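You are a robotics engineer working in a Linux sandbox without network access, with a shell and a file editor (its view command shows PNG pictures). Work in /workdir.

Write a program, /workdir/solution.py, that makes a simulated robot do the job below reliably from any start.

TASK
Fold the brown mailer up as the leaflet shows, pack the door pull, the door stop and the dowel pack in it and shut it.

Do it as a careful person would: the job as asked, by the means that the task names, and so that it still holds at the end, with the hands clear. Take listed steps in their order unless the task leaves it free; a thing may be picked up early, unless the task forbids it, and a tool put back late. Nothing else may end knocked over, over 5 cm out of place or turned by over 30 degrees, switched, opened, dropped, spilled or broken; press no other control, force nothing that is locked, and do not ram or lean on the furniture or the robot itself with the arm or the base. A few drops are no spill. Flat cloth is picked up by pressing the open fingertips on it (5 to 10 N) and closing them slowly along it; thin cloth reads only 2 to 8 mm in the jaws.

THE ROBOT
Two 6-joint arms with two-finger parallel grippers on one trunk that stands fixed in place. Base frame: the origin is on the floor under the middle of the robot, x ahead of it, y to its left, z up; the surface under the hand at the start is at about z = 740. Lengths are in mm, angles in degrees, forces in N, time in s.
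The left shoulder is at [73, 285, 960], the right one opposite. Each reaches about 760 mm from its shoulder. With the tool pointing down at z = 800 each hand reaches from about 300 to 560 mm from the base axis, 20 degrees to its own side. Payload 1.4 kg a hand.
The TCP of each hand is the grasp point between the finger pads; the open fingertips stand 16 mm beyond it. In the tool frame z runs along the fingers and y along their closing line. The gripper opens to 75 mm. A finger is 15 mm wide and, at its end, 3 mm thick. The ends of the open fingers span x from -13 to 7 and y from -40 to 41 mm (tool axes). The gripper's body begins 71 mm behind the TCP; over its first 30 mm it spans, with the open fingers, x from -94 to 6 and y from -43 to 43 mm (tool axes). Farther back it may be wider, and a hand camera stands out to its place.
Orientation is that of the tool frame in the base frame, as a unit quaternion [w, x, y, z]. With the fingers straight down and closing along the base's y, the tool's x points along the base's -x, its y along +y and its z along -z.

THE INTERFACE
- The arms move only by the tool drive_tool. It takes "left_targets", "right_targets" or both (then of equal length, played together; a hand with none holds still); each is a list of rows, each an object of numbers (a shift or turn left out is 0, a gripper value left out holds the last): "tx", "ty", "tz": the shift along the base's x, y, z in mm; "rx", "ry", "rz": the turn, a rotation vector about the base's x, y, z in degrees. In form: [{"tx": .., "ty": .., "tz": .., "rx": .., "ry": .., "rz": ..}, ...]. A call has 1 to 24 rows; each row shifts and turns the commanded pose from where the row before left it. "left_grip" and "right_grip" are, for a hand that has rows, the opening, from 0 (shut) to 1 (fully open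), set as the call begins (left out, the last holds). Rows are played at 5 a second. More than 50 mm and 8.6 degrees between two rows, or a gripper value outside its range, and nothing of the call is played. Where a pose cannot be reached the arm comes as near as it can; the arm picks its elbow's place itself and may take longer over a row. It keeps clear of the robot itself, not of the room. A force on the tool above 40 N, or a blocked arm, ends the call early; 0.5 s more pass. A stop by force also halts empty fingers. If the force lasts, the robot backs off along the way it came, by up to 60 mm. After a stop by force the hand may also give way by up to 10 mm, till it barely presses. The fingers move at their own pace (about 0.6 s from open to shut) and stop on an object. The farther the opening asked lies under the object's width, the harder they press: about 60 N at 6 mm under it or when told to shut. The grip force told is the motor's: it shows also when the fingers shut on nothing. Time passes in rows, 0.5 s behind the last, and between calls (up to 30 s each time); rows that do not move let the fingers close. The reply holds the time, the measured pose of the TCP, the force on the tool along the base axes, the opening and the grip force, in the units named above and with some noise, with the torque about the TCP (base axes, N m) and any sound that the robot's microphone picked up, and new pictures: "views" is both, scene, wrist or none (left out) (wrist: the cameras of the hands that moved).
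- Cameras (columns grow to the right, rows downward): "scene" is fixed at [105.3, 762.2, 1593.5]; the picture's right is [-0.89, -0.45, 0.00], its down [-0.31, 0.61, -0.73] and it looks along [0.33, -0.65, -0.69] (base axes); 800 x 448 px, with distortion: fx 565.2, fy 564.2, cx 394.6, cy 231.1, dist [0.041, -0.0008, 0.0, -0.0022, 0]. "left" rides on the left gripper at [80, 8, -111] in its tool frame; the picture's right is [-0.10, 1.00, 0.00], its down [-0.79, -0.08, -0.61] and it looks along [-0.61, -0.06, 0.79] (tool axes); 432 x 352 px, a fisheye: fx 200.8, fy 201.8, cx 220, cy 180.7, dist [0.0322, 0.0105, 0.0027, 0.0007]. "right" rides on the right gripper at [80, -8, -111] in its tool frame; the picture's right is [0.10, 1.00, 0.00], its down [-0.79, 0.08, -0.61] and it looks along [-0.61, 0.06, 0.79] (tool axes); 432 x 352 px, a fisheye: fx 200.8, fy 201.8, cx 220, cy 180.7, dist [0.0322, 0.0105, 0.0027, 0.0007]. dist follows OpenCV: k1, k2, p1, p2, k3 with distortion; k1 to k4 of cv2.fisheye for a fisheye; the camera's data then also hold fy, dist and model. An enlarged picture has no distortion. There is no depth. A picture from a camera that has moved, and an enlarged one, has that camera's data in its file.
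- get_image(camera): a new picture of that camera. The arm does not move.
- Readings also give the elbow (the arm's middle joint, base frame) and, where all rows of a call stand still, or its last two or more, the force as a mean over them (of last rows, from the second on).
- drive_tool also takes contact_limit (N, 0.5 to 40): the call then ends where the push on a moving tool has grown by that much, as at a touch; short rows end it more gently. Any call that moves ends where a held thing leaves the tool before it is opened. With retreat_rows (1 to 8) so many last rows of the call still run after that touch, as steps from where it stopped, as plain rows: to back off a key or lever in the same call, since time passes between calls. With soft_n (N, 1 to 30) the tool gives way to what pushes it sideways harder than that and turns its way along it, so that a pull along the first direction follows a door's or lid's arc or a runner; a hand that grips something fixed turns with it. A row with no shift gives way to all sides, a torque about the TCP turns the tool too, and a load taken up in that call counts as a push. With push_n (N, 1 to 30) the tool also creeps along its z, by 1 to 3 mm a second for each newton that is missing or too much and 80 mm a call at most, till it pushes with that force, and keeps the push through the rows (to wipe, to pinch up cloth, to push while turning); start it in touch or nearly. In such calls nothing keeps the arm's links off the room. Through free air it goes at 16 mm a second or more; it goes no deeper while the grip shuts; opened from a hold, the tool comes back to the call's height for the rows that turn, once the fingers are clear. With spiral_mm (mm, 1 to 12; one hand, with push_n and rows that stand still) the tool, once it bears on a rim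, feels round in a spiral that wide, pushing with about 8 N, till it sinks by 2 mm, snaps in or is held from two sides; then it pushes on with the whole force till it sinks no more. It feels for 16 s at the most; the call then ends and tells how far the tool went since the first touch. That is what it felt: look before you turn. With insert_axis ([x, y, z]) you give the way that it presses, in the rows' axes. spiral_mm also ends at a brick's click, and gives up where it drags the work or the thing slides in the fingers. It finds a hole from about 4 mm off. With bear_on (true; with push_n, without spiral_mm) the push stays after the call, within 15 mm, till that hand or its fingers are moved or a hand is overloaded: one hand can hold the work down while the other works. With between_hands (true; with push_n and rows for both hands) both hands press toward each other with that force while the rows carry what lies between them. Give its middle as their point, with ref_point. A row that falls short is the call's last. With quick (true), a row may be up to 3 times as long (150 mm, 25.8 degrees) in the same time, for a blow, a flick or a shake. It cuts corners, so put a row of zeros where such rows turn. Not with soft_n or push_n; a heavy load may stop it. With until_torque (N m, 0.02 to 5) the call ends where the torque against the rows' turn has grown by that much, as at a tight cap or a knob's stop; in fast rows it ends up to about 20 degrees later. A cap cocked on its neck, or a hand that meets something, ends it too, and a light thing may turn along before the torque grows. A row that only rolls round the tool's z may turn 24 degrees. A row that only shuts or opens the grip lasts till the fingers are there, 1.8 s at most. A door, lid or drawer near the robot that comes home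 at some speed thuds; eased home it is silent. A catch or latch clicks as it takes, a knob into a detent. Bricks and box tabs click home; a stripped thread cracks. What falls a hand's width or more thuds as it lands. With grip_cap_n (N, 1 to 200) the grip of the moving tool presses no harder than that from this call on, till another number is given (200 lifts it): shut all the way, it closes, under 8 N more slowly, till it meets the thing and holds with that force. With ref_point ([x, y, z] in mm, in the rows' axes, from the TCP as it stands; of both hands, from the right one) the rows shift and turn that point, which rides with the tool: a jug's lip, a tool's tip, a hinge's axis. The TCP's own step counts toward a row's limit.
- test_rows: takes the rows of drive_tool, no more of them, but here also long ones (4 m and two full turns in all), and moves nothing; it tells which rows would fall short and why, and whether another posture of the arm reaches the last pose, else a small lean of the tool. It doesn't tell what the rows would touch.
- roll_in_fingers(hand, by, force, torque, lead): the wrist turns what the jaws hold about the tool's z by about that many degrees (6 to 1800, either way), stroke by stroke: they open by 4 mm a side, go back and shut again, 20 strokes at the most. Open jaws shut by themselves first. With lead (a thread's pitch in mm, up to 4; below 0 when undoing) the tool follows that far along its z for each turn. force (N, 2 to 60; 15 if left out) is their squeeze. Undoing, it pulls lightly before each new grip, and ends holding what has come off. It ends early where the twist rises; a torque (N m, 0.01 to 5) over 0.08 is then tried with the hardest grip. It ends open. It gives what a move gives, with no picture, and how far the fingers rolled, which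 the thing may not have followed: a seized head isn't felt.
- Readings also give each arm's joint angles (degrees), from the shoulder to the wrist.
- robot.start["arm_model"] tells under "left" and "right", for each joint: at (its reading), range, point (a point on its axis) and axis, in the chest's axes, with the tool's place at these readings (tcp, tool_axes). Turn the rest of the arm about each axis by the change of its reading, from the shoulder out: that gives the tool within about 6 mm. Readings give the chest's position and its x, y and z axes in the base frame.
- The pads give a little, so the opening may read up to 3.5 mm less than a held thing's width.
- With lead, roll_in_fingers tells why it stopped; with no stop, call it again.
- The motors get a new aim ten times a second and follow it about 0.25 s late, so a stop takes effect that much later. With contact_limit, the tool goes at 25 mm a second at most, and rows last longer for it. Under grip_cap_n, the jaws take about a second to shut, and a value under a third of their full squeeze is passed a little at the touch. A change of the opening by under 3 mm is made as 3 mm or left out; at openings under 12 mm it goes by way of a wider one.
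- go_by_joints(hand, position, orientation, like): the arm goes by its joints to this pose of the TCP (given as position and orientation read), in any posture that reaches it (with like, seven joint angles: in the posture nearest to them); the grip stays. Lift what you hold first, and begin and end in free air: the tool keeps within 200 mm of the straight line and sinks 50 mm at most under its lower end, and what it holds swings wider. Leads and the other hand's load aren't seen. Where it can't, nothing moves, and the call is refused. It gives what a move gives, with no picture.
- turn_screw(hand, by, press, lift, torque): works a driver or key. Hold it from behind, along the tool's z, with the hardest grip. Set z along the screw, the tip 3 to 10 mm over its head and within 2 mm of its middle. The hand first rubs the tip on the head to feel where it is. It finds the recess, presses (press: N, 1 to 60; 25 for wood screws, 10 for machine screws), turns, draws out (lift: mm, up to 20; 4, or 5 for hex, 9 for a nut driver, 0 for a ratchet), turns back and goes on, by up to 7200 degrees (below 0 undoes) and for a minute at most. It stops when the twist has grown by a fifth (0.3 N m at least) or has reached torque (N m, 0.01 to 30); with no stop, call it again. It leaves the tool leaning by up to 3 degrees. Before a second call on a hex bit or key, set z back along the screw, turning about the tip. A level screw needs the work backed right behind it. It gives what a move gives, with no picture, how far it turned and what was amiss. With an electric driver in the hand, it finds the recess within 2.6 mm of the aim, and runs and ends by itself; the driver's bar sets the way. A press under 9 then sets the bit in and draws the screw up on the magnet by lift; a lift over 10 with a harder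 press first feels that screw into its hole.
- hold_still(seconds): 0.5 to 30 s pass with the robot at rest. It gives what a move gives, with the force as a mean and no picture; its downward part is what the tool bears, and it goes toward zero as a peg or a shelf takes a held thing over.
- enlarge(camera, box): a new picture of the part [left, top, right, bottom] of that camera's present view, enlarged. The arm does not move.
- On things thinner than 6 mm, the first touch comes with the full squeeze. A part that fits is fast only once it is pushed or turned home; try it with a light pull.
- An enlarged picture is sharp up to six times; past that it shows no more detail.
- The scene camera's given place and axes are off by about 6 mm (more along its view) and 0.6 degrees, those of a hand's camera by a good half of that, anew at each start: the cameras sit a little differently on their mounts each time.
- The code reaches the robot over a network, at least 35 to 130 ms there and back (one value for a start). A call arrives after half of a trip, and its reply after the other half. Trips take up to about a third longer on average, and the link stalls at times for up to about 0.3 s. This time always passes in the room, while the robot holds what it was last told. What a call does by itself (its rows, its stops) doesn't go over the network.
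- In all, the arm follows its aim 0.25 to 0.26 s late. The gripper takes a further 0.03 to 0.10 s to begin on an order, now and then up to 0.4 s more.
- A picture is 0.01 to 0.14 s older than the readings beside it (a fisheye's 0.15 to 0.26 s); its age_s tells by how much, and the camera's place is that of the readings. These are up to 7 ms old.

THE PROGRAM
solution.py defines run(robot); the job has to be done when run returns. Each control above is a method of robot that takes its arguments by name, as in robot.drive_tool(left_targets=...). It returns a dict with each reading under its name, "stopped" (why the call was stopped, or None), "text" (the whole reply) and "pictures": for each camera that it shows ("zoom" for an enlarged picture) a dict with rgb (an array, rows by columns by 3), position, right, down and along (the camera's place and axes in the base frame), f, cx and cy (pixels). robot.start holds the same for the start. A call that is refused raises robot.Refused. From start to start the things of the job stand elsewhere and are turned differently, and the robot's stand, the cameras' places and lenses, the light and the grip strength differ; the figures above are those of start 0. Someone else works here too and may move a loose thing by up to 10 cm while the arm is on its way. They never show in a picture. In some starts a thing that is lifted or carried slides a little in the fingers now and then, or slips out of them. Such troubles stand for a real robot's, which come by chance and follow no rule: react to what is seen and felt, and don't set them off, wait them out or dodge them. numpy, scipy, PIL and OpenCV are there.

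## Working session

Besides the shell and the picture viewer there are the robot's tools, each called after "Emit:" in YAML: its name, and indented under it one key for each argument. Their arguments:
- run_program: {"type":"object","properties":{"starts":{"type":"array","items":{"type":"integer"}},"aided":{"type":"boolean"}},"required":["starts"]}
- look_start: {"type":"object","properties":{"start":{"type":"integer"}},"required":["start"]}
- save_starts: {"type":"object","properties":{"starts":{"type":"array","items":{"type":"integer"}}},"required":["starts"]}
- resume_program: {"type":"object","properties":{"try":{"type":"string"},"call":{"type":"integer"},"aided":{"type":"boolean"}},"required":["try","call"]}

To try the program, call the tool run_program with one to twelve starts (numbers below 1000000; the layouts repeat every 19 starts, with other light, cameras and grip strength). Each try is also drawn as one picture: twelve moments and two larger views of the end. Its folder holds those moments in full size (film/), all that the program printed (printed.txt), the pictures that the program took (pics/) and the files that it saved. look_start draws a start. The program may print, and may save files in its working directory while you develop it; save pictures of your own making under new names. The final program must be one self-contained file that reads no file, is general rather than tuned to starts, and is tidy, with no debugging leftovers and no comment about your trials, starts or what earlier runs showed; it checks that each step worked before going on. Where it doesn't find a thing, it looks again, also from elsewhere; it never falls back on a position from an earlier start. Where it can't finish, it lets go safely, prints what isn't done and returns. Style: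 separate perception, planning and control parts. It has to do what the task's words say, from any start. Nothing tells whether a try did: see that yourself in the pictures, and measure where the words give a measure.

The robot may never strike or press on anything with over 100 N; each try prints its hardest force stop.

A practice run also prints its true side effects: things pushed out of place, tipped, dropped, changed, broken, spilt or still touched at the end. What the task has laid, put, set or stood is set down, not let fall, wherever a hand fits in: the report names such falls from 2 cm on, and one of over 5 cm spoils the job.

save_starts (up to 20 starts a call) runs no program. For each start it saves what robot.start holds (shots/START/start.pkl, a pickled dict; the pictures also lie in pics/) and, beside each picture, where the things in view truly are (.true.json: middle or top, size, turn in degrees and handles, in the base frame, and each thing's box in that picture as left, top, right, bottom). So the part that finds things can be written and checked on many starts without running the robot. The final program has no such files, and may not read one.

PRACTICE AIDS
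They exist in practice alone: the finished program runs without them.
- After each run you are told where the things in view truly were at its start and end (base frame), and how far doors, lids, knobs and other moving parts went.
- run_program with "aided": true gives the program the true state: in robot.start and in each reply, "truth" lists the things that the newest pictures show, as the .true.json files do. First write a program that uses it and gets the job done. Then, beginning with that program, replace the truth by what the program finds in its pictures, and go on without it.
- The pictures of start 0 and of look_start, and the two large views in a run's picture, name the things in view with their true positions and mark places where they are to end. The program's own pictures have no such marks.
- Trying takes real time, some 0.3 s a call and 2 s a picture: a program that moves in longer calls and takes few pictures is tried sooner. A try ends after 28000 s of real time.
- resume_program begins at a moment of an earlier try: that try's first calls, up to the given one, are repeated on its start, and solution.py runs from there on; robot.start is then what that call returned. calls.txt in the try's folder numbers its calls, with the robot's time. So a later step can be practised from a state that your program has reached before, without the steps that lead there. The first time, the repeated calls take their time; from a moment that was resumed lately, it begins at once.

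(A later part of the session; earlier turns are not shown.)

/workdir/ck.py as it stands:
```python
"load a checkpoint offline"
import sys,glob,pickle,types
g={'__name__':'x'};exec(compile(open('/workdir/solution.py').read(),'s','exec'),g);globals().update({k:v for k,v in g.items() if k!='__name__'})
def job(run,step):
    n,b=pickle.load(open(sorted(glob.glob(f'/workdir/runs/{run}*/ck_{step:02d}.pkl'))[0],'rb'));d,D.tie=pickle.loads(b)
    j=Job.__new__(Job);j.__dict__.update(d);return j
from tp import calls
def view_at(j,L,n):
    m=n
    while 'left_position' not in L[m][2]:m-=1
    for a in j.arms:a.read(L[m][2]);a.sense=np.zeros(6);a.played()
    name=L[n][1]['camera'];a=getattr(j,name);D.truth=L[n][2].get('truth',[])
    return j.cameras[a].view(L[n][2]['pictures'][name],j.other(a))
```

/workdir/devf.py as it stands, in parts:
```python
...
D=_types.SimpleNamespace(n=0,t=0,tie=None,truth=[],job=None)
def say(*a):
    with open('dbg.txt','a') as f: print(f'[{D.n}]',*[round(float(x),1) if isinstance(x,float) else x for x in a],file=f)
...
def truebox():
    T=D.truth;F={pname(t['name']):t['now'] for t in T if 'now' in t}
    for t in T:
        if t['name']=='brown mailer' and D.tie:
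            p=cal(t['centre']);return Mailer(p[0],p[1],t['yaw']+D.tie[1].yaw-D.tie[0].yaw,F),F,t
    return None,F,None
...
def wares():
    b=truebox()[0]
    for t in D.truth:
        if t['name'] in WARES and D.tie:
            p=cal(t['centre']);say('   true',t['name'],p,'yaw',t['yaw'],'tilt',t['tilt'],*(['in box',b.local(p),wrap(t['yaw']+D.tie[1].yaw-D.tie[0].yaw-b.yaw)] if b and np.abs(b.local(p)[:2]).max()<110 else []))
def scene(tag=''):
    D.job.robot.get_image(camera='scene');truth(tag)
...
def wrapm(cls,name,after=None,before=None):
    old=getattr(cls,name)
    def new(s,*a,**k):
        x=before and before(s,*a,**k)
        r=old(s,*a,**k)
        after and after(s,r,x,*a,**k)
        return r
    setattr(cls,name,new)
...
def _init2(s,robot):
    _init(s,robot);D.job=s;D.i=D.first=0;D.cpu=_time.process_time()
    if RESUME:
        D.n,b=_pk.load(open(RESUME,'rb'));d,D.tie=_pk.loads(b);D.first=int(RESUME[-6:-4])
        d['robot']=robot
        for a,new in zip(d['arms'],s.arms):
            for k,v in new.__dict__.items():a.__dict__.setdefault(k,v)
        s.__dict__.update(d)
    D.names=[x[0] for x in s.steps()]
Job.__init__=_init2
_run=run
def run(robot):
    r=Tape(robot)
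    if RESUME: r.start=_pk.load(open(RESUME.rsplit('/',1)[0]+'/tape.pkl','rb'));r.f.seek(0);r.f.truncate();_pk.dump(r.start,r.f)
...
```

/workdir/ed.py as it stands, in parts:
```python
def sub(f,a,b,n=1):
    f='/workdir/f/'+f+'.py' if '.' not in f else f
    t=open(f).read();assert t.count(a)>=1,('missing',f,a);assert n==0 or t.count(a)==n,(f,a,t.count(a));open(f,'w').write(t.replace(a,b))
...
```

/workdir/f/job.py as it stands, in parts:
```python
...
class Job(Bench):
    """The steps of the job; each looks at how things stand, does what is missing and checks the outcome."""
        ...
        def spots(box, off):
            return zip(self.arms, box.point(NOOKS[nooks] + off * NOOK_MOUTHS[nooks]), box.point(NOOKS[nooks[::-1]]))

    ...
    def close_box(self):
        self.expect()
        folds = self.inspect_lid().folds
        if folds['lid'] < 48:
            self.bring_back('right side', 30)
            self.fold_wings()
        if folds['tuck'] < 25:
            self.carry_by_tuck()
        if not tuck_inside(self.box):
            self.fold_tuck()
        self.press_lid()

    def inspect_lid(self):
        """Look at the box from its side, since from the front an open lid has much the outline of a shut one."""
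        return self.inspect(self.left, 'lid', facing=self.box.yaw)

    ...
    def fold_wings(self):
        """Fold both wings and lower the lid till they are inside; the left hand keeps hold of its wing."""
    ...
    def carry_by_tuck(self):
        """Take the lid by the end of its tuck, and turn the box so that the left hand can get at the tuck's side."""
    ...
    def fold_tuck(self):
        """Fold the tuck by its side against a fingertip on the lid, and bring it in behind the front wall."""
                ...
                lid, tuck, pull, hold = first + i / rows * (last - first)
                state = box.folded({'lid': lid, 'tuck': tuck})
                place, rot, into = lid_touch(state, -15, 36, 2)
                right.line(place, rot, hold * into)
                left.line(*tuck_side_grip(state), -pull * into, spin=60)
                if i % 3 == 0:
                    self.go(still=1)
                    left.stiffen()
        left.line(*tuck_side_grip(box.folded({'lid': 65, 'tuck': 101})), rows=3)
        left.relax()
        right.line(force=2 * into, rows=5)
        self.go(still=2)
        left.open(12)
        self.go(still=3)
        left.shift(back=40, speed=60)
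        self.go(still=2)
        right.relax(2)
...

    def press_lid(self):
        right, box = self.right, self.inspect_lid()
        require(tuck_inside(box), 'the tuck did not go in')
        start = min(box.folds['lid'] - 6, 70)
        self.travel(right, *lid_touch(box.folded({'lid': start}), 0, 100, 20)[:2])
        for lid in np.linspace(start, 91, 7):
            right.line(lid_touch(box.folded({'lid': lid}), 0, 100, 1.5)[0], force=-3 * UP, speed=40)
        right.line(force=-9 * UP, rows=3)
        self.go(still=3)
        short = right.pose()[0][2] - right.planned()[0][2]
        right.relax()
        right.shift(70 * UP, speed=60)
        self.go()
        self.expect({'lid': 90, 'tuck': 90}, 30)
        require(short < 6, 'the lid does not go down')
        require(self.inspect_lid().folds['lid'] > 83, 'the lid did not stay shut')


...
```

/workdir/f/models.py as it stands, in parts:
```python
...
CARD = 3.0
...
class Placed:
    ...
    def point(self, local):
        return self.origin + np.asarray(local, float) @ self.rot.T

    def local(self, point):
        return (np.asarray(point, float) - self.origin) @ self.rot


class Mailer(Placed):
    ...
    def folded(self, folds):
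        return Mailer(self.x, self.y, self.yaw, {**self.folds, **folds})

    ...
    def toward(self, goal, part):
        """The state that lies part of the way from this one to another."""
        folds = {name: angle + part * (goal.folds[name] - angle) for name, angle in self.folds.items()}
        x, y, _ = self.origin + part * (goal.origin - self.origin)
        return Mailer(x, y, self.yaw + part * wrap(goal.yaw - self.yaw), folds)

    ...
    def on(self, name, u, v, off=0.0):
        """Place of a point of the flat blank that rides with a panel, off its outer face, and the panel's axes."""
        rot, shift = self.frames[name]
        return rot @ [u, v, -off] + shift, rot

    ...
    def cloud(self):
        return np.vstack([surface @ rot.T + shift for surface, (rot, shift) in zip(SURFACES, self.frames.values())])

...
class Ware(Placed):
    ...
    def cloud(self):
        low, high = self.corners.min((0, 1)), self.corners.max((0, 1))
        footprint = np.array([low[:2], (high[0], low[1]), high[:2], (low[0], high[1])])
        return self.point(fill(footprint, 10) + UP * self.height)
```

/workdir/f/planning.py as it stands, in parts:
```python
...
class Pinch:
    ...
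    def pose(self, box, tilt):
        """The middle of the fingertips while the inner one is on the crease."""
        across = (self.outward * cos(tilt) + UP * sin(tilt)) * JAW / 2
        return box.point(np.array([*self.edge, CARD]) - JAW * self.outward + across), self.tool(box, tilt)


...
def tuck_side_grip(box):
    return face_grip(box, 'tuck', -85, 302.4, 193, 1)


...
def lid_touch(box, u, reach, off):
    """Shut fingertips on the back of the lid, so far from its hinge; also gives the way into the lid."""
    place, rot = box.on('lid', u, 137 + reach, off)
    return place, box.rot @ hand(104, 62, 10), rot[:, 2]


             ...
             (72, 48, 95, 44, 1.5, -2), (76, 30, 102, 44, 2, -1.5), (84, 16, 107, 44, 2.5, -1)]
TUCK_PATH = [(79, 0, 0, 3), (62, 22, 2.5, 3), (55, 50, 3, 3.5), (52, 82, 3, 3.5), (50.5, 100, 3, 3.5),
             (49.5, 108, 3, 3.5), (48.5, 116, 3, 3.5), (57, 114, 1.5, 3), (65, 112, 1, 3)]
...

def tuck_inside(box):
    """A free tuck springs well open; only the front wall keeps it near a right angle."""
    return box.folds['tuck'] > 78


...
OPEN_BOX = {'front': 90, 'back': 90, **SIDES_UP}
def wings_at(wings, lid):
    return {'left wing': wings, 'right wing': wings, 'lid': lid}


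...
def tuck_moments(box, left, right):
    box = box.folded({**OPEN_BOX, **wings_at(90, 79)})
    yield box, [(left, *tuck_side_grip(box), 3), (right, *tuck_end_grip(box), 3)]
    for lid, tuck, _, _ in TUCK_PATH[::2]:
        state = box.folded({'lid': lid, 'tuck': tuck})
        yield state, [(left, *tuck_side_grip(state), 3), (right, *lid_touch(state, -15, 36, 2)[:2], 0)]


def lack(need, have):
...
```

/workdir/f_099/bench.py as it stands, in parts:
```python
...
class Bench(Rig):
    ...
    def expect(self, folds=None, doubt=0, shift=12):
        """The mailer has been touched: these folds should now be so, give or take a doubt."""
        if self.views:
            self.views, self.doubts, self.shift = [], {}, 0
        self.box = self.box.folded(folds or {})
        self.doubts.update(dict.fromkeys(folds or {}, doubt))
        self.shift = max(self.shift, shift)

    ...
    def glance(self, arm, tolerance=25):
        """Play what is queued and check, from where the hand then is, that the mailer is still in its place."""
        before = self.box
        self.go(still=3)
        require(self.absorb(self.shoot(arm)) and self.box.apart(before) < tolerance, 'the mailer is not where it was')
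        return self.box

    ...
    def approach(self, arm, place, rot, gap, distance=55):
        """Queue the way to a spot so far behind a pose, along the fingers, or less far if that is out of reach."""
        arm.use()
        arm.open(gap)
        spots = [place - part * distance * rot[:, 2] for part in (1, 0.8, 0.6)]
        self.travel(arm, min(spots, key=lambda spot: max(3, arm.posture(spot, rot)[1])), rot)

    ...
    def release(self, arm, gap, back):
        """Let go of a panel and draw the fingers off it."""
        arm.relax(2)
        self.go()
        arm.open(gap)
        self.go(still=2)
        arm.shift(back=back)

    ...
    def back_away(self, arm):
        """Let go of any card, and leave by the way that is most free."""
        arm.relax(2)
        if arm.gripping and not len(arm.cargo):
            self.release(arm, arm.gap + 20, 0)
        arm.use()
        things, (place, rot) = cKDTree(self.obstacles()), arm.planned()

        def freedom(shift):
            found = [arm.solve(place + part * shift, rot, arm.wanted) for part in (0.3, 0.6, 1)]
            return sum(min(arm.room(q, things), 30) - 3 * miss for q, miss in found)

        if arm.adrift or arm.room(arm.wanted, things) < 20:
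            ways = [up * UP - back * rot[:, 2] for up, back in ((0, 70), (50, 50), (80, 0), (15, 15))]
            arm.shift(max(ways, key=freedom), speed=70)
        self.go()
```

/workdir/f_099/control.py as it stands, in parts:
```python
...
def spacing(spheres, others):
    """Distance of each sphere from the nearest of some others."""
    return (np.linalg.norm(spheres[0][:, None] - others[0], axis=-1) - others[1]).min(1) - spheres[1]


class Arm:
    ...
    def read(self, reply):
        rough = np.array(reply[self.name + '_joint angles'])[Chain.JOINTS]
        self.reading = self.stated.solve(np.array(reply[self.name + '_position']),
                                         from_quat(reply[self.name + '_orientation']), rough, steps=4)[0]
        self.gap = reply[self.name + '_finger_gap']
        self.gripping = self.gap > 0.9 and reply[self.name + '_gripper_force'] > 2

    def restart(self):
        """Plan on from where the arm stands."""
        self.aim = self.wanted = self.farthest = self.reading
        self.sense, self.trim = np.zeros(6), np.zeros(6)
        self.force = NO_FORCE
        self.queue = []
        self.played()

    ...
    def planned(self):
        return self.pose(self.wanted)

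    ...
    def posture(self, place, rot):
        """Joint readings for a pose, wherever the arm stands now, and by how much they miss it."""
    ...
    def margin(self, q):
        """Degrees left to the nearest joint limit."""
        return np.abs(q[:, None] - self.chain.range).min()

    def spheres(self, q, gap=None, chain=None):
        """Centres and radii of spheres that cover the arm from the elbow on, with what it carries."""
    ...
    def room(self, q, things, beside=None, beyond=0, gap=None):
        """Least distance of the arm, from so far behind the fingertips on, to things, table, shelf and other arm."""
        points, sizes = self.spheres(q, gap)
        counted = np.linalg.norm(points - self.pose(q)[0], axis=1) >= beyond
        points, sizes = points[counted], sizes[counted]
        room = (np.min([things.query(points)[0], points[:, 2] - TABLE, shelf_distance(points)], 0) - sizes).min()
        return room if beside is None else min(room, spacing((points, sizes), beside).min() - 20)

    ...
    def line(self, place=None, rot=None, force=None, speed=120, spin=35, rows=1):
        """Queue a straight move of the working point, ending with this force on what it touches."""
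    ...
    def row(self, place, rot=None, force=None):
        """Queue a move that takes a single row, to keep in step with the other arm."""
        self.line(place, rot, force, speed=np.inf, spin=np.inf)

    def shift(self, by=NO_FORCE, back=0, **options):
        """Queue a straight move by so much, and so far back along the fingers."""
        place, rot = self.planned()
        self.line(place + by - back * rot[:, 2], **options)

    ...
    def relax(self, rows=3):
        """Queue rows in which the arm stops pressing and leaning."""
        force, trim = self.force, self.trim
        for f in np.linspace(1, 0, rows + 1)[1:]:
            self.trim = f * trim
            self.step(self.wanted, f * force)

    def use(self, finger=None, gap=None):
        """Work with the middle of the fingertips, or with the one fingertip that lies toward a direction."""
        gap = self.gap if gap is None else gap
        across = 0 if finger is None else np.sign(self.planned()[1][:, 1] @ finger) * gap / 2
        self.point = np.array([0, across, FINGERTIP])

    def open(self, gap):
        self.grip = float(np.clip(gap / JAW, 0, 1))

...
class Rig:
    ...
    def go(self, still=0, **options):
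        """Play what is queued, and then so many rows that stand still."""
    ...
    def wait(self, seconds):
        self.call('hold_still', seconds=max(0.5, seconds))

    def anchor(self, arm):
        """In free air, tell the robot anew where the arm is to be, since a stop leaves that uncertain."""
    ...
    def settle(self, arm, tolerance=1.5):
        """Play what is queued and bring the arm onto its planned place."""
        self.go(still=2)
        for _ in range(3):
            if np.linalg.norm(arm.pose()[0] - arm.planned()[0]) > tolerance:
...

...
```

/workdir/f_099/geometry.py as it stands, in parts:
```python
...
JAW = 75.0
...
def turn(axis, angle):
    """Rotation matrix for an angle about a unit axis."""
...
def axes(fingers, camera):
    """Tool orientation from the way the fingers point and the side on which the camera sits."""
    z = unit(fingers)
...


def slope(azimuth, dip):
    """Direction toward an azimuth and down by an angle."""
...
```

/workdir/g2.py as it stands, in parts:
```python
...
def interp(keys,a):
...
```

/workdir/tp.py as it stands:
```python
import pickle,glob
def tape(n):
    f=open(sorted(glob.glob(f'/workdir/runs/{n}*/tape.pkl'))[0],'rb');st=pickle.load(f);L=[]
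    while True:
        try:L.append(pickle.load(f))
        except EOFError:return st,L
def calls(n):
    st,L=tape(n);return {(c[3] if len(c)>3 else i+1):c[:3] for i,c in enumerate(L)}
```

```bash
cd /workdir && cp -r f f_102 && cat ed.py && cat > e_v.py <<'EOF'
from ed import *
import re
p=open('f/planning.py').read()
a=p.index('TUCK_PATH = [');b=p.index('def tuck_inside')
p=p[:a]+'''TUCK_PATH = [(79, 0, 0, 3), (62, 22, 2.5, 3), (55, 50, 3, 3.5), (50, 80, 3, 3.5), (47, 100, 3, 3.5)]
STRADDLE = 55


def tuck_path(box):
    """Rows of (lid, tuck, pull, hold) from how the two stand now till the tuck is well creased."""
    lid, tuck = box.folds['lid'], box.folds['tuck']
    return np.array([(lid, tuck, 0, 3), *(key for key in TUCK_PATH if key[1] > min(tuck, 85) + 10)])


def straddle(box, lean):
    """Open fingers astride the tuck's crease, leaning back: one tip is on the tuck, the other on the lid."""
    (crease, tuck), (hinge, lid) = box.on('tuck', 0, 261.4, CARD / 2), box.on('lid', 0, 137, CARD / 2)
    across = box.rot @ slope(90, -lean)
    depth = (hinge - crease - STRADDLE * across) @ lid[:, 2] / (tuck[:, 1] @ lid[:, 2])
    return crease + depth * tuck[:, 1] + STRADDLE / 2 * across, turn(across, 8) @ box.rot @ axes(slope(90, 90 - lean), U)


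'''+p[b:]
p=p.replace('''        yield state, [(left, *tuck_side_grip(state), 3), (right, *lid_touch(state, -15, 36, 2)[:2], 0)]
''','''        yield state, [(left, *tuck_side_grip(state), 3), (right, *lid_touch(state, -15, 36, 2)[:2], 0)]
    yield state, [(left, *tuck_side_grip(state), 3), (right, *straddle(state, 6), JAW)]
''')
open('f/planning.py','w').write(p)
j=open('f/job.py').read()
a=j.index("        left.line(*tuck_side_grip(box.folded({'lid': 65, 'tuck': 101})), rows=3)");b=j.index('    def press_lid')
j=j[:a]+'''        left.line(*tuck_side_grip(box.folded({'lid': 46, 'tuck': 88})), rows=3)
        left.relax()
        right.relax()
        right.shift(back=60, speed=80)
        self.go()
        self.expect({'lid': 46, 'tuck': 85}, 12)

    def insert_tuck(self):
        """Fold the tuck on between two fingertips till it clears the front wall, and lower the lid."""
        left, right = self.arms
        self.approach(right, *straddle(self.box, 6), JAW)
        box = self.glance(right)
        right.line(*straddle(box, 6), speed=60)
        self.settle(right)
        right.open(STRADDLE)
        self.go(still=3)
        if left.gripping:
            self.release(left, 12, 45)
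            self.go()
        for lid, tuck, lean in ((51, 122, 10), (68, 118, 20)):
            goal = box.folded({'lid': lid, 'tuck': tuck})
            for part in np.arange(1, 11) / 10:
                right.row(*straddle(box.toward(goal, part), lean if False else np.interp(part, [0, 1], [lean / 2 + (lean == 10), lean])))
            self.go(still=2)
            box = goal
        right.open(JAW)
        self.go(still=3)
        right.shift(back=70, speed=80)
        self.go()
        self.expect({'lid': 67, 'tuck': 100}, 25, 20)

'''+j[b:]
j=j.replace('''            self.fold_tuck()
        self.press_lid()''','''            self.fold_tuck()
            self.insert_tuck()
        self.press_lid()''')
open('f/job.py','w').write(j)
b=open('f/bench.py').read()
b=b.replace("self.release(arm, arm.gap + 20, 0)","self.release(arm, arm.gap + 12, 30)")
open('f/bench.py','w').write(b)
EOF
python3 e_v.py
cat > x3.py <<'EOF'
_steps=Job.steps
def _pa(s):
    s.expect();s.inspect_lid();s.fold_wings();s.carry_by_tuck();s.fold_tuck()
def _pb(s):
    s.insert_tuck();s.press_lid()
Job.steps=lambda s:_steps(s)[:-1]+[('shut a',partial(_pa,s),['lid','tuck']),('shut b',partial(_pb,s),['lid','tuck'])]
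MAXSET=0
def _lg(s,*a,**k):
    if _sys._getframe(2).f_code.co_name in('insert_tuck',):
        scene('ins');b,F,t=truebox()
        if b:
            R=D.job.right;p,r=R.pose();g=R.gap/2*r[:,1]*np.sign(r[:,1]@b.rot[:,1])
            say('    A',b.local(p-g),'B',b.local(p+g),'err',(p-R.planned()[0])@b.rot,'K',b.local(b.on('tuck',0,261.4)[0]),'tip',b.local(b.on('tuck',0,328)[0]),'L',b.local(D.job.left.pose()[0]))
wrapm(Rig,'go',after=_lg)
wrapm(Job,'insert_tuck',before=lambda s:(scene('pre-insert'),wares()) and 0)
EOF
python3 mk.py 102_start20:19 x3.py
```

```text
def sub(f,a,b,n=1):
    f='/workdir/f/'+f+'.py' if '.' not in f else f
    t=open(f).read();assert t.count(a)>=1,('missing',f,a);assert n==0 or t.count(a)==n,(f,a,t.count(a));open(f,'w').write(t.replace(a,b))
def between(f,a,b,new):
    p=f'/workdir/f/{f}.py';t=open(p).read();assert t.count(a)==1,(a,t.count(a));i=t.index(a);j=t.index(b,i) if b else len(t);open(p,'w').write(t[:i]+new+t[j:])
resume 102_start20 call 439
```

Emit:
resume_program:
  try: "102_start20"
  call: 439
  aided: true

```text
start 20: the program ran to its end; ended at 1043 s after 3 calls; force stops 0; side effects: fittings left dust is still touched; picture: runs/103_start20/film.png
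truly, at the start (base frame, mm): brown mailer middle [341.0, -116.0, 741.0], turned -99.0 degrees; door pull middle [368.0, 265.0, 748.0], turned -38.0 degrees; brown mailer inside top [345.0, -116.0, 743.0], turned -99.0 degrees; door stop middle [454.0, -393.0, 748.0], turned 13.0 degrees; dowel pack middle [397.0, -544.0, 748.0], turned 112.0 degrees; brown mailer left front ear middle [265.0, 32.0, 741.0], turned to -0.0 degrees (shut 90.0, open 0.0); brown mailer right inner wall middle [305.0, -337.0, 741.0], turned to 0.0 degrees (shut 90.0, open 0.0); brown mailer right wall top middle [312.0, -298.0, 741.0], turned to 0.0 degrees (shut 90.0, open 0.0); brown mailer left outer wall middle [365.0, 27.0, 741.0], turned to 0.0 degrees (shut 90.0, open 0.0); brown mailer right outer wall middle [318.0, -259.0, 741.0], turned to -0.0 degrees (shut 90.0, open 0.0); brown mailer left wall top middle [371.0, 67.0, 741.0], turned to 0.0 degrees (shut 90.0, open 0.0); brown mailer front wall middle [243.0, -99.0, 741.0], turned to 0.0 degrees (shut 90.0, open 0.0); brown mailer right front ear middle [222.0, -232.0, 741.0], turned to -0.0 degrees (shut 90.0, open 0.0); brown mailer left inner wall middle [378.0, 105.0, 741.0], turned to 0.0 degrees (shut 90.0, open 0.0); brown mailer right back ear middle [418.0, -264.0, 741.0], turned to 0.0 degrees (shut 90.0, open 0.0); brown mailer left back ear middle [461.0, 0.0, 741.0], turned to 0.0 degrees (shut 90.0, open 0.0)
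truly, at the end (base frame, mm): brown mailer middle [486.0, 7.0, 741.0], turned -118.0 degrees; door pull middle [470.0, 24.0, 751.0], turned 61.0 degrees; brown mailer inside top [490.0, 5.0, 743.0], turned -118.0 degrees; door stop middle [513.0, 21.0, 751.0], turned -129.0 degrees; dowel pack middle [495.0, -51.0, 751.0], turned -117.0 degrees; brown mailer lid middle [544.0, -24.0, 877.0], turned to -0.5 degrees (shut 90.0, open 0.0); brown mailer tuck flap middle [546.0, -25.0, 972.0], turned to 0.0 degrees (shut 90.0, open 0.0); brown mailer left lid wing middle [603.0, 86.0, 877.0], turned to 0.2 degrees (shut 90.0, open 0.0); brown mailer left wall top middle [536.0, 100.0, 815.0], turned to 89.7 degrees (shut 90.0, open 0.0); brown mailer back wall middle [543.0, -23.0, 778.0], turned to 89.4 degrees (shut 90.0, open 0.0); brown mailer right lid wing middle [485.0, -134.0, 877.0], turned to 1.1 degrees (shut 90.0, open 0.0); brown mailer right wall top middle [437.0, -86.0, 815.0], turned to 90.3 degrees (shut 90.0, open 0.0); brown mailer left inner wall middle [534.0, 96.0, 779.0], turned to 89.8 degrees (shut 90.0, open 0.0); brown mailer left outer wall middle [538.0, 103.0, 778.0], turned to 89.6 degrees (shut 90.0, open 0.0); brown mailer front wall middle [430.0, 37.0, 778.0], turned to 90.4 degrees (shut 90.0, open 0.0); brown mailer right inner wall middle [438.0, -82.0, 778.0], turned to 89.1 degrees (shut 90.0, open 0.0)
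truly, parts that move: brown mailer left front ear turns from 90 (shut) to 0 (open) degrees: -0 at the start, -0 to -0 on the way, -0 at the end; brown mailer right inner wall turns from 90 (shut) to 0 (open) degrees: 0 at the start, 0 to 89.1 on the way, 89.1 at the end; brown mailer right wall top turns from 90 (shut) to 0 (open) degrees: 0 at the start, 0 to 90.3 on the way, 90.3 at the end; brown mailer left outer wall turns from 90 (shut) to 0 (open) degrees: 0 at the start, 0 to 89.6 on the way, 89.6 at the end; brown mailer right outer wall turns from 90 (shut) to 0 (open) degrees: -0 at the start, -0 to 89.6 on the way, 89.6 at the end; brown mailer left wall top turns from 90 (shut) to 0 (open) degrees: 0 at the start, 0 to 89.7 on the way, 89.7 at the end; brown mailer front wall turns from 90 (shut) to 0 (open) degrees: 0 at the start, 0 to 90.9 on the way, 90.4 at the end; brown mailer right front ear turns from 90 (shut) to 0 (open) degrees: -0 at the start, -0 to -0 on the way, -0 at the end
```

```bash
cd /workdir && ls runs/103_start20 && cat runs/103_start20/dbg.txt | cut -c1-260 | head -20; cat runs/103_start20/printed.txt | head; tail -5 runs/103_start20/calls.txt | cut -c1-200; sed -n '436,442p' runs/102_start20/calls.txt | cut -c1-160
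```

```text
calls.txt
ck_19.pkl
dbg.txt
film
film.png
pics
printed.txt
solution.py
tape.pkl
[439] == 19 shut a  t=0 cpu=0
[440] STOP None ['left hand out of reach, approached as far as the arm can: row 13 (row 13: joint 6 at its end (1 is at the shoulder); short by 16.0 mm and 6.0 degrees)']
[441] STOP None ['left hand out of reach, approached as far as the arm can: row 1 (row 1: joint 6 at its end (1 is at the shoulder); short by 21.0 mm and 7.0 degrees)']
[441] SETBACK a move was cut short ['_pa:3025', 'inspect_lid:2736', 'inspect:2056', 'views_of:1930', 'shoot_from:1921', 'new:2939', 'go:1242', 'play:1259']
[441]  l tip [ 28.3  98.7 168.6] err [0. 0. 0.] [0. 0. 0.] gap 21.1
[441]  r tip [ 48.2 -64.5 200.1] err [0. 0. 0.] [0. 0. 0.] gap 52.4
[442]  TRUE 491 15 -117.0 tilt 0 back=89 front=90 Lo=90 Lt=90 Ri=89 Ro=90 Rt=90
[442]    true door pull [474.7  32.2 751. ] yaw 61.0 tilt 0 in box [ -7.5 -22.1  11. ] 179.0
[442]    true door stop [517.8  30.  751. ] yaw -129.0 tilt 0 in box [-25.   17.3  11. ] -11.0
[442]    true dowel pack [501.1 -42.3 751. ] yaw -117.0 tilt 0 in box [47.  35.2 11. ] 1.0
[442] cut short
438 1039.1 s drive_tool
439 1039.1 s get_image
440 1042.6 s drive_tool
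441 1043.4 s drive_tool
442 1043.4 s get_image
436 1030.7 s get_image
437 1033.1 s get_image
438 1038.6 s drive_tool
439 1038.6 s get_image
440 1044.0 s drive_tool
441 1047.2 s drive_tool
442 1048.3 s hold_still
```

View /workdir/runs/103_start20/film.png

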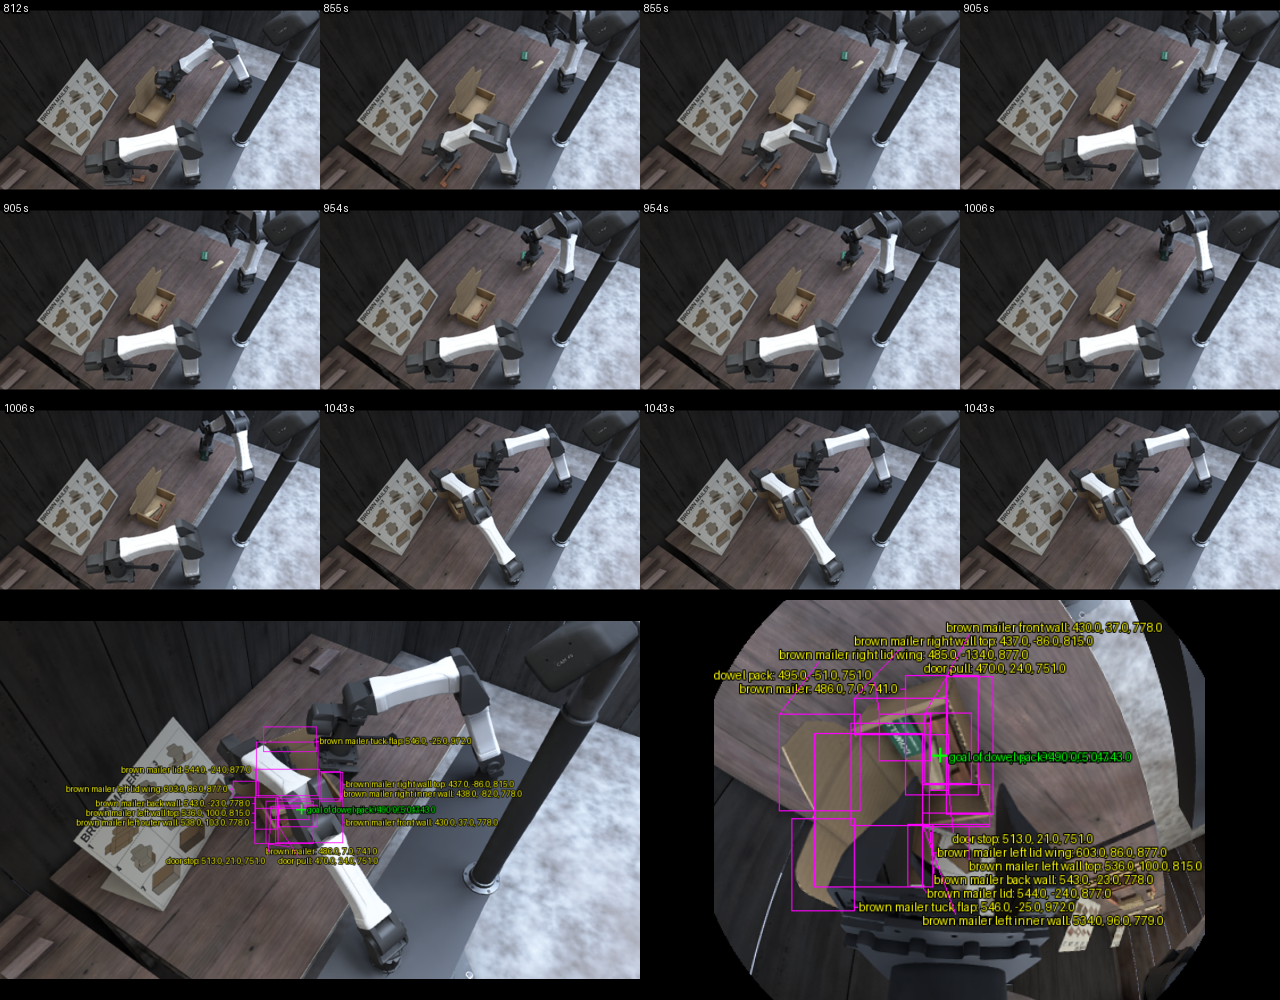

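```bash
cd /workdir && python3 - <<'EOF'
from ed import *
sub('devf.py',"""        s.__dict__.update(d)
""","""        s.__dict__.update(d)
        was=[a.reading for a in s.arms];s.wait(0.5)
        for a,q in zip(s.arms,was):
            say('resume',a.name,'off by',a.reading-q)
            if np.abs(a.reading-q).max()>2:a.restart();s.anchor(a)
""")
EOF
python3 mk.py 102_start20:19 x3.py
```

```text
resume 102_start20 call 439
```

Emit:
resume_program:
  try: "102_start20"
  call: 439
  aided: true

```text
start 20: the program ran to its end; ended at 1182 s after 75 calls; force stops 0; side effects: none; picture: runs/104_start20/film.png
truly, at the start (base frame, mm): brown mailer middle [341.0, -116.0, 741.0], turned -99.0 degrees; door pull middle [368.0, 265.0, 748.0], turned -38.0 degrees; brown mailer inside top [345.0, -116.0, 743.0], turned -99.0 degrees; door stop middle [454.0, -393.0, 748.0], turned 13.0 degrees; dowel pack middle [397.0, -544.0, 748.0], turned 112.0 degrees; brown mailer left front ear middle [265.0, 32.0, 741.0], turned to -0.0 degrees (shut 90.0, open 0.0); brown mailer right inner wall middle [305.0, -337.0, 741.0], turned to 0.0 degrees (shut 90.0, open 0.0); brown mailer right wall top middle [312.0, -298.0, 741.0], turned to 0.0 degrees (shut 90.0, open 0.0); brown mailer left outer wall middle [365.0, 27.0, 741.0], turned to 0.0 degrees (shut 90.0, open 0.0); brown mailer right outer wall middle [318.0, -259.0, 741.0], turned to -0.0 degrees (shut 90.0, open 0.0); brown mailer left wall top middle [371.0, 67.0, 741.0], turned to 0.0 degrees (shut 90.0, open 0.0); brown mailer front wall middle [243.0, -99.0, 741.0], turned to 0.0 degrees (shut 90.0, open 0.0); brown mailer right front ear middle [222.0, -232.0, 741.0],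 turned to -0.0 degrees (shut 90.0, open 0.0); brown mailer left inner wall middle [378.0, 105.0, 741.0], turned to 0.0 degrees (shut 90.0, open 0.0); brown mailer right back ear middle [418.0, -264.0, 741.0], turned to 0.0 degrees (shut 90.0, open 0.0); brown mailer left back ear middle [461.0, 0.0, 741.0], turned to 0.0 degrees (shut 90.0, open 0.0)
truly, at the end (base frame, mm): brown mailer middle [607.0, -171.0, 741.0], turned -71.0 degrees; brown mailer tuck flap middle [532.0, -196.0, 859.0], turned to 50.6 degrees (shut 90.0, open 0.0); brown mailer lid middle [613.0, -168.0, 843.0], turned to 61.5 degrees (shut 90.0, open 0.0); brown mailer left lid wing middle [570.0, -80.0, 819.0], turned to 88.7 degrees (shut 90.0, open 0.0); brown mailer left wall top middle [573.0, -71.0, 815.0], turned to 89.5 degrees (shut 90.0, open 0.0); brown mailer front wall middle [546.0, -191.0, 778.0], turned to 90.3 degrees (shut 90.0, open 0.0); brown mailer right lid wing middle [633.0, -265.0, 819.0], turned to 88.7 degrees (shut 90.0, open 0.0); brown mailer right wall top middle [641.0, -270.0, 815.0], turned to 90.2 degrees (shut 90.0, open 0.0); brown mailer left outer wall middle [572.0, -68.0, 778.0], turned to 89.6 degrees (shut 90.0, open 0.0); brown mailer right front ear middle [608.0, -281.0, 777.0], turned to 89.6 degrees (shut 90.0, open 0.0); brown mailer right outer wall middle [642.0, -273.0, 778.0], turned to 89.6 degrees (shut 90.0, open 0.0); brown mailer back wall middle [667.0, -150.0, 778.0], turned to 91.0 degrees (shut 90.0, open 0.0); leaflet middle [744.0, 273.0, 873.0], turned -79.0 degrees
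truly, parts that move: brown mailer left front ear turns from 90 (shut) to 0 (open) degrees: -0 at the start, -0 to -0 on the way, -0 at the end; brown mailer right inner wall turns from 90 (shut) to 0 (open) degrees: 0 at the start, 0 to 89.3 on the way, 89.3 at the end; brown mailer right wall top turns from 90 (shut) to 0 (open) degrees: 0 at the start, 0 to 90.3 on the way, 90.2 at the end; brown mailer left outer wall turns from 90 (shut) to 0 (open) degrees: 0 at the start, 0 to 89.6 on the way, 89.6 at the end; brown mailer right outer wall turns from 90 (shut) to 0 (open) degrees: -0 at the start, -0 to 89.6 on the way, 89.6 at the end; brown mailer left wall top turns from 90 (shut) to 0 (open) degrees: 0 at the start, 0 to 89.7 on the way, 89.5 at the end; brown mailer front wall turns from 90 (shut) to 0 (open) degrees: 0 at the start, 0 to 90.4 on the way, 90.3 at the end; brown mailer right front ear turns from 90 (shut) to 0 (open) degrees: -0 at the start, -0 to 89.6 on the way, 89.6 at the end
```

```bash
cd /workdir && cat runs/104_start20/dbg.txt | cut -c1-220
```

```text
[440] resume left off by [ 48.5  -5.6  22.1 -49.6 -39.9 -39.3]
[441] resume right off by [-0.  -0.  -0.2 -0.3 -0.2  0. ]
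[441] == 19 shut a  t=1041 cpu=0
[443] see lid/126 q 0.95 435 22 -86 d [-0.8 -1.1] -0.1 Lw=-5(-1)
[447] see lid/200 q 0.92 435 22 -86 d [-0.2 -1.2] -0.2 Lw=-4(-1)
[459] see q 0.95 529 16 -85 d [-1.6  1.1] -0.5 lid=41(39) Rw=93(88) Lw=90(89)
[490]  TRUE 586 -175 -69.0 tilt 0 back=91 front=90 Li=90 Lo=90 Lt=90 Lw=88 lid=46 Ri=89 Rt=90 Rw=88 tuck=84
[490]    true door pull [ 558.6 -178.3  751. ] yaw 109.0 tilt 0 in box [ -6.4 -26.4  11. ] 179.0
[490]    true door stop [ 591.  -146.7  752. ] yaw -84.0 tilt 0 in box [-24.3  15.2  12. ] -14.0
[490]    true dowel pack [ 635.1 -205.9  751. ] yaw -68.0 tilt 0 in box [46.8 35.1 11. ] 2.0
[490] == 20 shut b  t=1146 cpu=4
[491] pre-insert TRUE 586 -175 -69.0 tilt 0 back=91 front=90 Li=90 Lo=90 Lt=90 Lw=88 lid=46 Ri=89 Rt=90 Rw=88 tuck=84
[491]    true door pull [ 558.6 -178.3  751. ] yaw 109.0 tilt 0 in box [ -6.4 -26.4  11. ] 179.0
[491]    true door stop [ 591.  -146.7  752. ] yaw -84.0 tilt 0 in box [-24.3  15.2  12. ] -14.0
[491]    true dowel pack [ 635.1 -205.9  751. ] yaw -68.0 tilt 0 in box [46.8 35.1 11. ] 2.0
[493] see q 0.96 588 -176 -69 d [1.4 1.6] 0.4 lid=48(47) tuck=83(84) Rw=93(88) Lw=90(88)
[499] ins TRUE 587 -175 -69.0 tilt 0 back=91 front=90 Lo=90 Lt=90 Lw=88 lid=47 Ri=89 Ro=90 Rt=90 Rw=88 tuck=84
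[499]     A [  0.6 -56.8 137.5] B [  0.1  -3.1 143.1] err [-0.9  0.2  2.6] K [ -0.  -29.2 158.2] tip [  0. -79. 114.] L [-83.3 -57.9 133.5]
[503] ins TRUE 588 -171 -72.0 tilt 0 back=91 front=90 Lo=90 Lt=90 Lw=88 lid=52 Ri=89 Ro=90 Rt=90 Rw=88 tuck=62
[503]     A [  6.7 -60.4 138.1] B [  3.5  -6.8 143.6] err [-1.  -0.4  3.1] K [  0.  -35.3 150.6] tip [  0.  -95.9 122.9] L [-119.6  -58.2  134.1]
[505] ins TRUE 611 -160 -71.0 tilt 0 back=91 front=90 Lo=90 Lt=90 Lw=89 lid=65 Ri=89 Ro=90 Rt=90 Rw=89 tuck=62
[505]     A [  7.2 -72.3 108.3] B [  5.1 -18.7 115.9] err [-1.  -6.7 -0.6] K [  0.  -50.2 125.9] tip [   0.  -103.2   85.6] L [-120.8  -81.   135.5]
[507] ins TRUE 614 -160 -70.0 tilt 0 back=91 front=90 Lo=90 Lt=90 Lw=89 lid=76 Ri=89 Ro=90 Rt=90 Rw=89 tuck=58
[507]     A [  4.  -78.7  80.9] B [  3.2 -27.6  98.4] err [-2.1 -1.  -2.6] K [  0.  -58.7 101.4] tip [   0.  -105.7   54.2] L [-123.2  -81.9  135.6]
[509] ins TRUE 615 -160 -70.0 tilt 0 back=91 front=90 Lo=90 Lt=90 Lw=89 lid=75 Ri=89 Ro=90 Rt=90 Rw=89 tuck=56
[509]     A [  5.  -86.9  77.8] B [  3.6 -16.2 102.9] err [-1.1  1.5 -1.9] K [ -0.  -58.  104.4] tip [   0.  -107.1   59.4] L [-123.6  -83.   135.7]
[511] ins TRUE 615 -160 -70.0 tilt 0 back=91 front=90 Lo=90 Lt=90 Lw=89 lid=62 Ri=89 Ro=90 Rt=90 Rw=89 tuck=51
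[511]     A [  18.  -105.3  141.7] B [ 16.6 -35.1 168. ] err [ 1.6  6.3 -2.5] K [  0.  -47.6 131.9] tip [   0.  -108.9  105.8] L [-123.7  -83.   135.8]
[513] see lid/74 tuck/18 q 0.25 0.95 615 -160 -70 d [-0.7 -0.1] -0.3 lid=63(62) tuck=50(51) Rw=93(89) Lw=90(89)
[513] SETBACK the tuck did not go in ['_pb:3031', 'press_lid:2859']
[513]  l tip [-151.8  -24.   167.8] err [ 0.2 -1.  -2.7] [-0.   0.4  0.3] gap 12.2
[513]  r tip [ 18.2 -73.  155.1] err [ 1.4  3.3 -2.2] [-0.1  0.5 -0.2] gap 75.0
[514]  TRUE 615 -160 -70.0 tilt 0 back=91 front=90 Lo=90 Lt=90 Lw=89 lid=62 Ro=90 Rt=90 Rw=89 tuck=51
[514] cut short
```

```bash
cd /workdir && cat > t_v.py <<'EOF'
from ck import *
np.set_printoptions(precision=1,suppress=True,linewidth=200)
def push(box,depth,u,lean,cam,side,gap=64):
    front=box.on('tuck',u,261.4+depth,CARD/2)[0]
    across=box.rot@slope(90,-lean)
    return front+gap/2*across,turn(across,side)@box.rot@axes(slope(90,90-lean),cam*U)
for run in ('102_start20','099_start22'):
  j=job(run,19)
  L,R=j.arms;L.use();R.use()
  spot=j.layout.spots['tuck'];print(run,spot.x,spot.y,spot.yaw)
  box=spot.folded({**OPEN_BOX,**wings_at(90,45),'tuck':60})
  for u,dip,az in ((-35,10,0),(-50,10,0),(-50,20,0),(-50,10,5),(-60,10,-8)):
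    for away in (0,20):
        p,rot=box.point((u,72+away,52)),box.rot@axes(slope(az,dip),-V);q,miss=L.posture(p,rot)
        print('stop',u,dip,az,away,f'miss {miss:.1f} margin {L.margin(q):.0f}',q,'room',L.room(q,cKDTree(box.cloud()),beyond=90,gap=0))
  ql=L.posture(box.point((-45,72,52)),box.rot@axes(slope(0,10),-V))[0]
  for l,t,r in ((43,58,52),(46,90,48),(48,122,45),(66,118,45)):
    box=spot.folded({**OPEN_BOX,**wings_at(90,l),'tuck':t})
    for u,cam,side in ((-55,1,8),(-55,-1,0),(-55,1,20),(-55,-1,12)):
        p,rot=push(box,r,u,14,cam,side);q,miss=R.posture(p,rot)
        print('  ',l,t,r,u,cam,side,box.local(p),f'miss {miss:.1f} margin {R.margin(q):.0f}',q,f'hands {spacing(R.spheres(q,64,R.stated),L.spheres(ql,0,L.stated)).min():.0f} card {R.room(q,cKDTree(box.cloud()),beyond=45,gap=64):.0f}')
EOF
python3 t_v.py
```

```text
102_start20 582 -180 -70
stop -35 10 0 0 miss 9.8 margin 11 [ 24.9 103.   13.3 -13.2  46.2  79.7] room 8.561266835858575
stop -35 10 0 20 miss 21.3 margin 11 [ 23.9 102.7  13.3 -12.8  47.1  79.5] room 18.352119987401736
stop -50 10 0 0 miss 1.8 margin 11 [ 23.6 103.2  13.3 -12.9  43.6  79.2] room 18.918065718922236
stop -50 10 0 20 miss 13.5 margin 11 [ 22.6 102.8  13.3 -12.6  44.6  79. ] room 27.10336567756235
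stop -50 20 0 0 miss 4.1 margin 11 [24.2 98.  13.3  5.2 47.1 70.1] room 22.071299734817437
stop -50 20 0 20 miss 15.5 margin 11 [23.2 98.1 13.3  4.  47.9 70.6] room 31.350437262832763
stop -50 10 5 0 miss 0.0 margin 26 [ 24.4  91.9  37.2 -26.9  48.9  80.2] room 16.60915374258764
stop -50 10 5 20 miss 2.6 margin 11 [ 23.2 103.2  13.3 -14.   48.1  79.8] room 25.01893968388606
stop -60 10 -8 0 miss 14.9 margin 11 [ 22.1 102.6  13.3  -9.9  36.8  77. ] room 25.970995933484687
stop -60 10 -8 20 miss 26.6 margin 11 [ 21.1 102.3  13.3  -9.8  37.9  76.9] room 28.635963986600018
   43 58 52 -55 1 8 [-55.  -41.1 164.8] miss 0.0 margin 26 [ 19.8  36.3  70.7  61.8  82.4 -87.3] hands 114 card 29
   43 58 52 -55 -1 0 [-55.  -41.1 164.8] miss 0.0 margin 26 [11.9 37.6 69.5 61.9 88.6 84.9] hands 112 card 29
   43 58 52 -55 1 20 [-55.  -41.1 164.8] miss 0.0 margin 24 [ 14.8  37.1  69.3  63.9  69.3 -92.5] hands 114 card 28
   43 58 52 -55 -1 12 [-55.  -41.1 164.8] miss 0.0 margin 24 [ 7.3 41.  66.5 64.  75.7 80.2] hands 112 card 22
   46 90 48 -55 1 8 [-55.  -28.9 135.2] miss 0.0 margin 30 [ 19.8  40.2  71.   57.5  82.4 -87.3] hands 92 card 21
   46 90 48 -55 -1 0 [-55.  -28.9 135.2] miss 0.0 margin 30 [12.  41.5 69.7 57.7 88.6 85.1] hands 90 card 21
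   46 90 48 -55 1 20 [-55.  -28.9 135.2] miss 0.0 margin 26 [ 14.9  41.   69.7  59.7  69.3 -92.4] hands 92 card 20
   46 90 48 -55 -1 12 [-55.  -28.9 135.2] miss 0.0 margin 28 [ 7.6 45.1 66.3 60.1 75.8 80.5] hands 90 card 17
   48 122 45 -55 1 8 [-55.   -6.7 121.4] miss 0.0 margin 29 [ 19.7  46.5  63.2  59.   82.4 -87.4] hands 70 card 12
   48 122 45 -55 -1 0 [-55.   -6.7 121.4] miss 0.0 margin 29 [12.4 47.9 61.7 59.4 88.7 85.4] hands 68 card 12
   48 122 45 -55 1 20 [-55.   -6.7 121.4] miss 0.0 margin 26 [ 15.1  47.4  61.7  61.2  69.4 -92.2] hands 70 card 11
   48 122 45 -55 -1 12 [-55.   -6.7 121.4] miss 0.0 margin 26 [ 8.1 51.8 57.5 62.1 75.9 81. ] hands 69 card 9
   66 118 45 -55 1 8 [-55.  -17.   87.8] miss 0.0 margin 31 [ 19.8  45.5  72.8  50.4  82.4 -87.4] hands 54 card 4
   66 118 45 -55 -1 0 [-55.  -17.   87.8] miss 0.0 margin 33 [12.2 46.9 71.3 50.8 88.6 85.3] hands 52 card 4
   66 118 45 -55 1 20 [-55.  -17.   87.8] miss 0.0 margin 26 [ 15.   46.2  71.5  52.6  69.3 -92.3] hands 54 card 4
   66 118 45 -55 -1 12 [-55.  -17.   87.8] miss 0.0 margin 35 [ 7.9 50.7 67.3 53.4 75.8 80.7] hands 52 card 3
099_start22 582 -180 -70
stop -35 10 0 0 miss 9.4 margin 12 [ 23.1 102.8  13.9 -12.6  45.5  76.3] room 8.44514246456814
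stop -35 10 0 20 miss 21.0 margin 12 [ 22.1 102.5  13.9 -12.3  46.5  76.1] room 18.321893821491855
stop -50 10 0 0 miss 1.5 margin 12 [ 21.9 103.   13.9 -12.3  43.   75.8] room 18.84486273973699
stop -50 10 0 20 miss 13.1 margin 12 [ 20.9 102.7  13.9 -12.   44.   75.6] room 27.018350194380105
stop -50 20 0 0 miss 3.8 margin 12 [22.5 97.8 13.9  5.8 46.5 66.7] room 21.99665151142107
stop -50 20 0 20 miss 15.2 margin 12 [21.5 97.9 13.9  4.5 47.4 67.2] room 31.323311827272796
stop -50 10 5 0 miss 0.0 margin 26 [ 22.6  91.6  38.3 -26.5  48.3  76.8] room 16.60857966226829
stop -50 10 5 20 miss 2.2 margin 12 [ 21.4 103.1  13.9 -13.4  47.5  76.5] room 24.941499208626283
stop -60 10 -8 0 miss 14.6 margin 12 [ 20.4 102.4  13.9  -9.2  36.2  73.5] room 25.869208813398586
stop -60 10 -8 20 miss 26.3 margin 12 [ 19.4 102.2  13.9  -9.2  37.3  73.5] room 28.521277472079078
   43 58 52 -55 1 8 [-55.  -41.1 164.8] miss 0.0 margin 30 [ 21.7  36.1  70.7  58.1  82.2 -87.9] hands 117 card 29
   43 58 52 -55 -1 0 [-55.  -41.1 164.8] miss 0.0 margin 30 [13.8 37.4 69.6 58.2 88.4 84.4] hands 116 card 29
   43 58 52 -55 1 20 [-55.  -41.1 164.8] miss 0.0 margin 25 [ 16.7  36.9  69.4  60.3  69.1 -93. ] hands 118 card 28
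   43 58 52 -55 -1 12 [-55.  -41.1 164.8] miss 0.0 margin 28 [ 9.3 40.9 66.5 60.4 75.7 79.7] hands 116 card 22
   46 90 48 -55 1 8 [-55.  -28.9 135.2] miss 0.0 margin 30 [ 21.7  40.   71.1  53.9  82.2 -87.8] hands 92 card 21
   46 90 48 -55 -1 0 [-55.  -28.9 135.2] miss 0.0 margin 33 [14.  41.3 69.8 54.1 88.5 84.6] hands 91 card 21
   46 90 48 -55 1 20 [-55.  -28.9 135.2] miss 0.0 margin 25 [ 16.9  40.8  69.7  56.   69.1 -92.9] hands 93 card 20
   46 90 48 -55 -1 12 [-55.  -28.9 135.2] miss 0.0 margin 32 [ 9.6 45.  66.3 56.5 75.7 80. ] hands 92 card 17
   48 122 45 -55 1 8 [-55.   -6.7 121.4] miss 0.0 margin 30 [ 21.7  46.3  63.2  55.4  82.2 -87.9] hands 72 card 12
   48 122 45 -55 -1 0 [-55.   -6.7 121.4] miss 0.0 margin 32 [14.3 47.8 61.6 55.7 88.5 84.9] hands 72 card 12
   48 122 45 -55 1 20 [-55.   -6.7 121.4] miss 0.0 margin 25 [ 17.1  47.2  61.7  57.6  69.2 -92.7] hands 73 card 11
   48 122 45 -55 -1 12 [-55.   -6.7 121.4] miss 0.0 margin 30 [10.1 51.7 57.4 58.5 75.8 80.5] hands 72 card 9
   66 118 45 -55 1 8 [-55.  -17.   87.8] miss 0.0 margin 30 [ 21.8  45.3  72.8  46.8  82.2 -87.8] hands 59 card 4
   66 118 45 -55 -1 0 [-55.  -17.   87.8] miss 0.0 margin 33 [14.2 46.7 71.3 47.1 88.5 84.8] hands 58 card 4
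   66 118 45 -55 1 20 [-55.  -17.   87.8] miss 0.0 margin 25 [ 17.   46.   71.5  48.9  69.2 -92.7] hands 60 card 4
   66 118 45 -55 -1 12 [-55.  -17.   87.8] miss 0.0 margin 38 [ 9.9 50.6 67.2 49.8 75.8 80.3] hands 58 card 3
```

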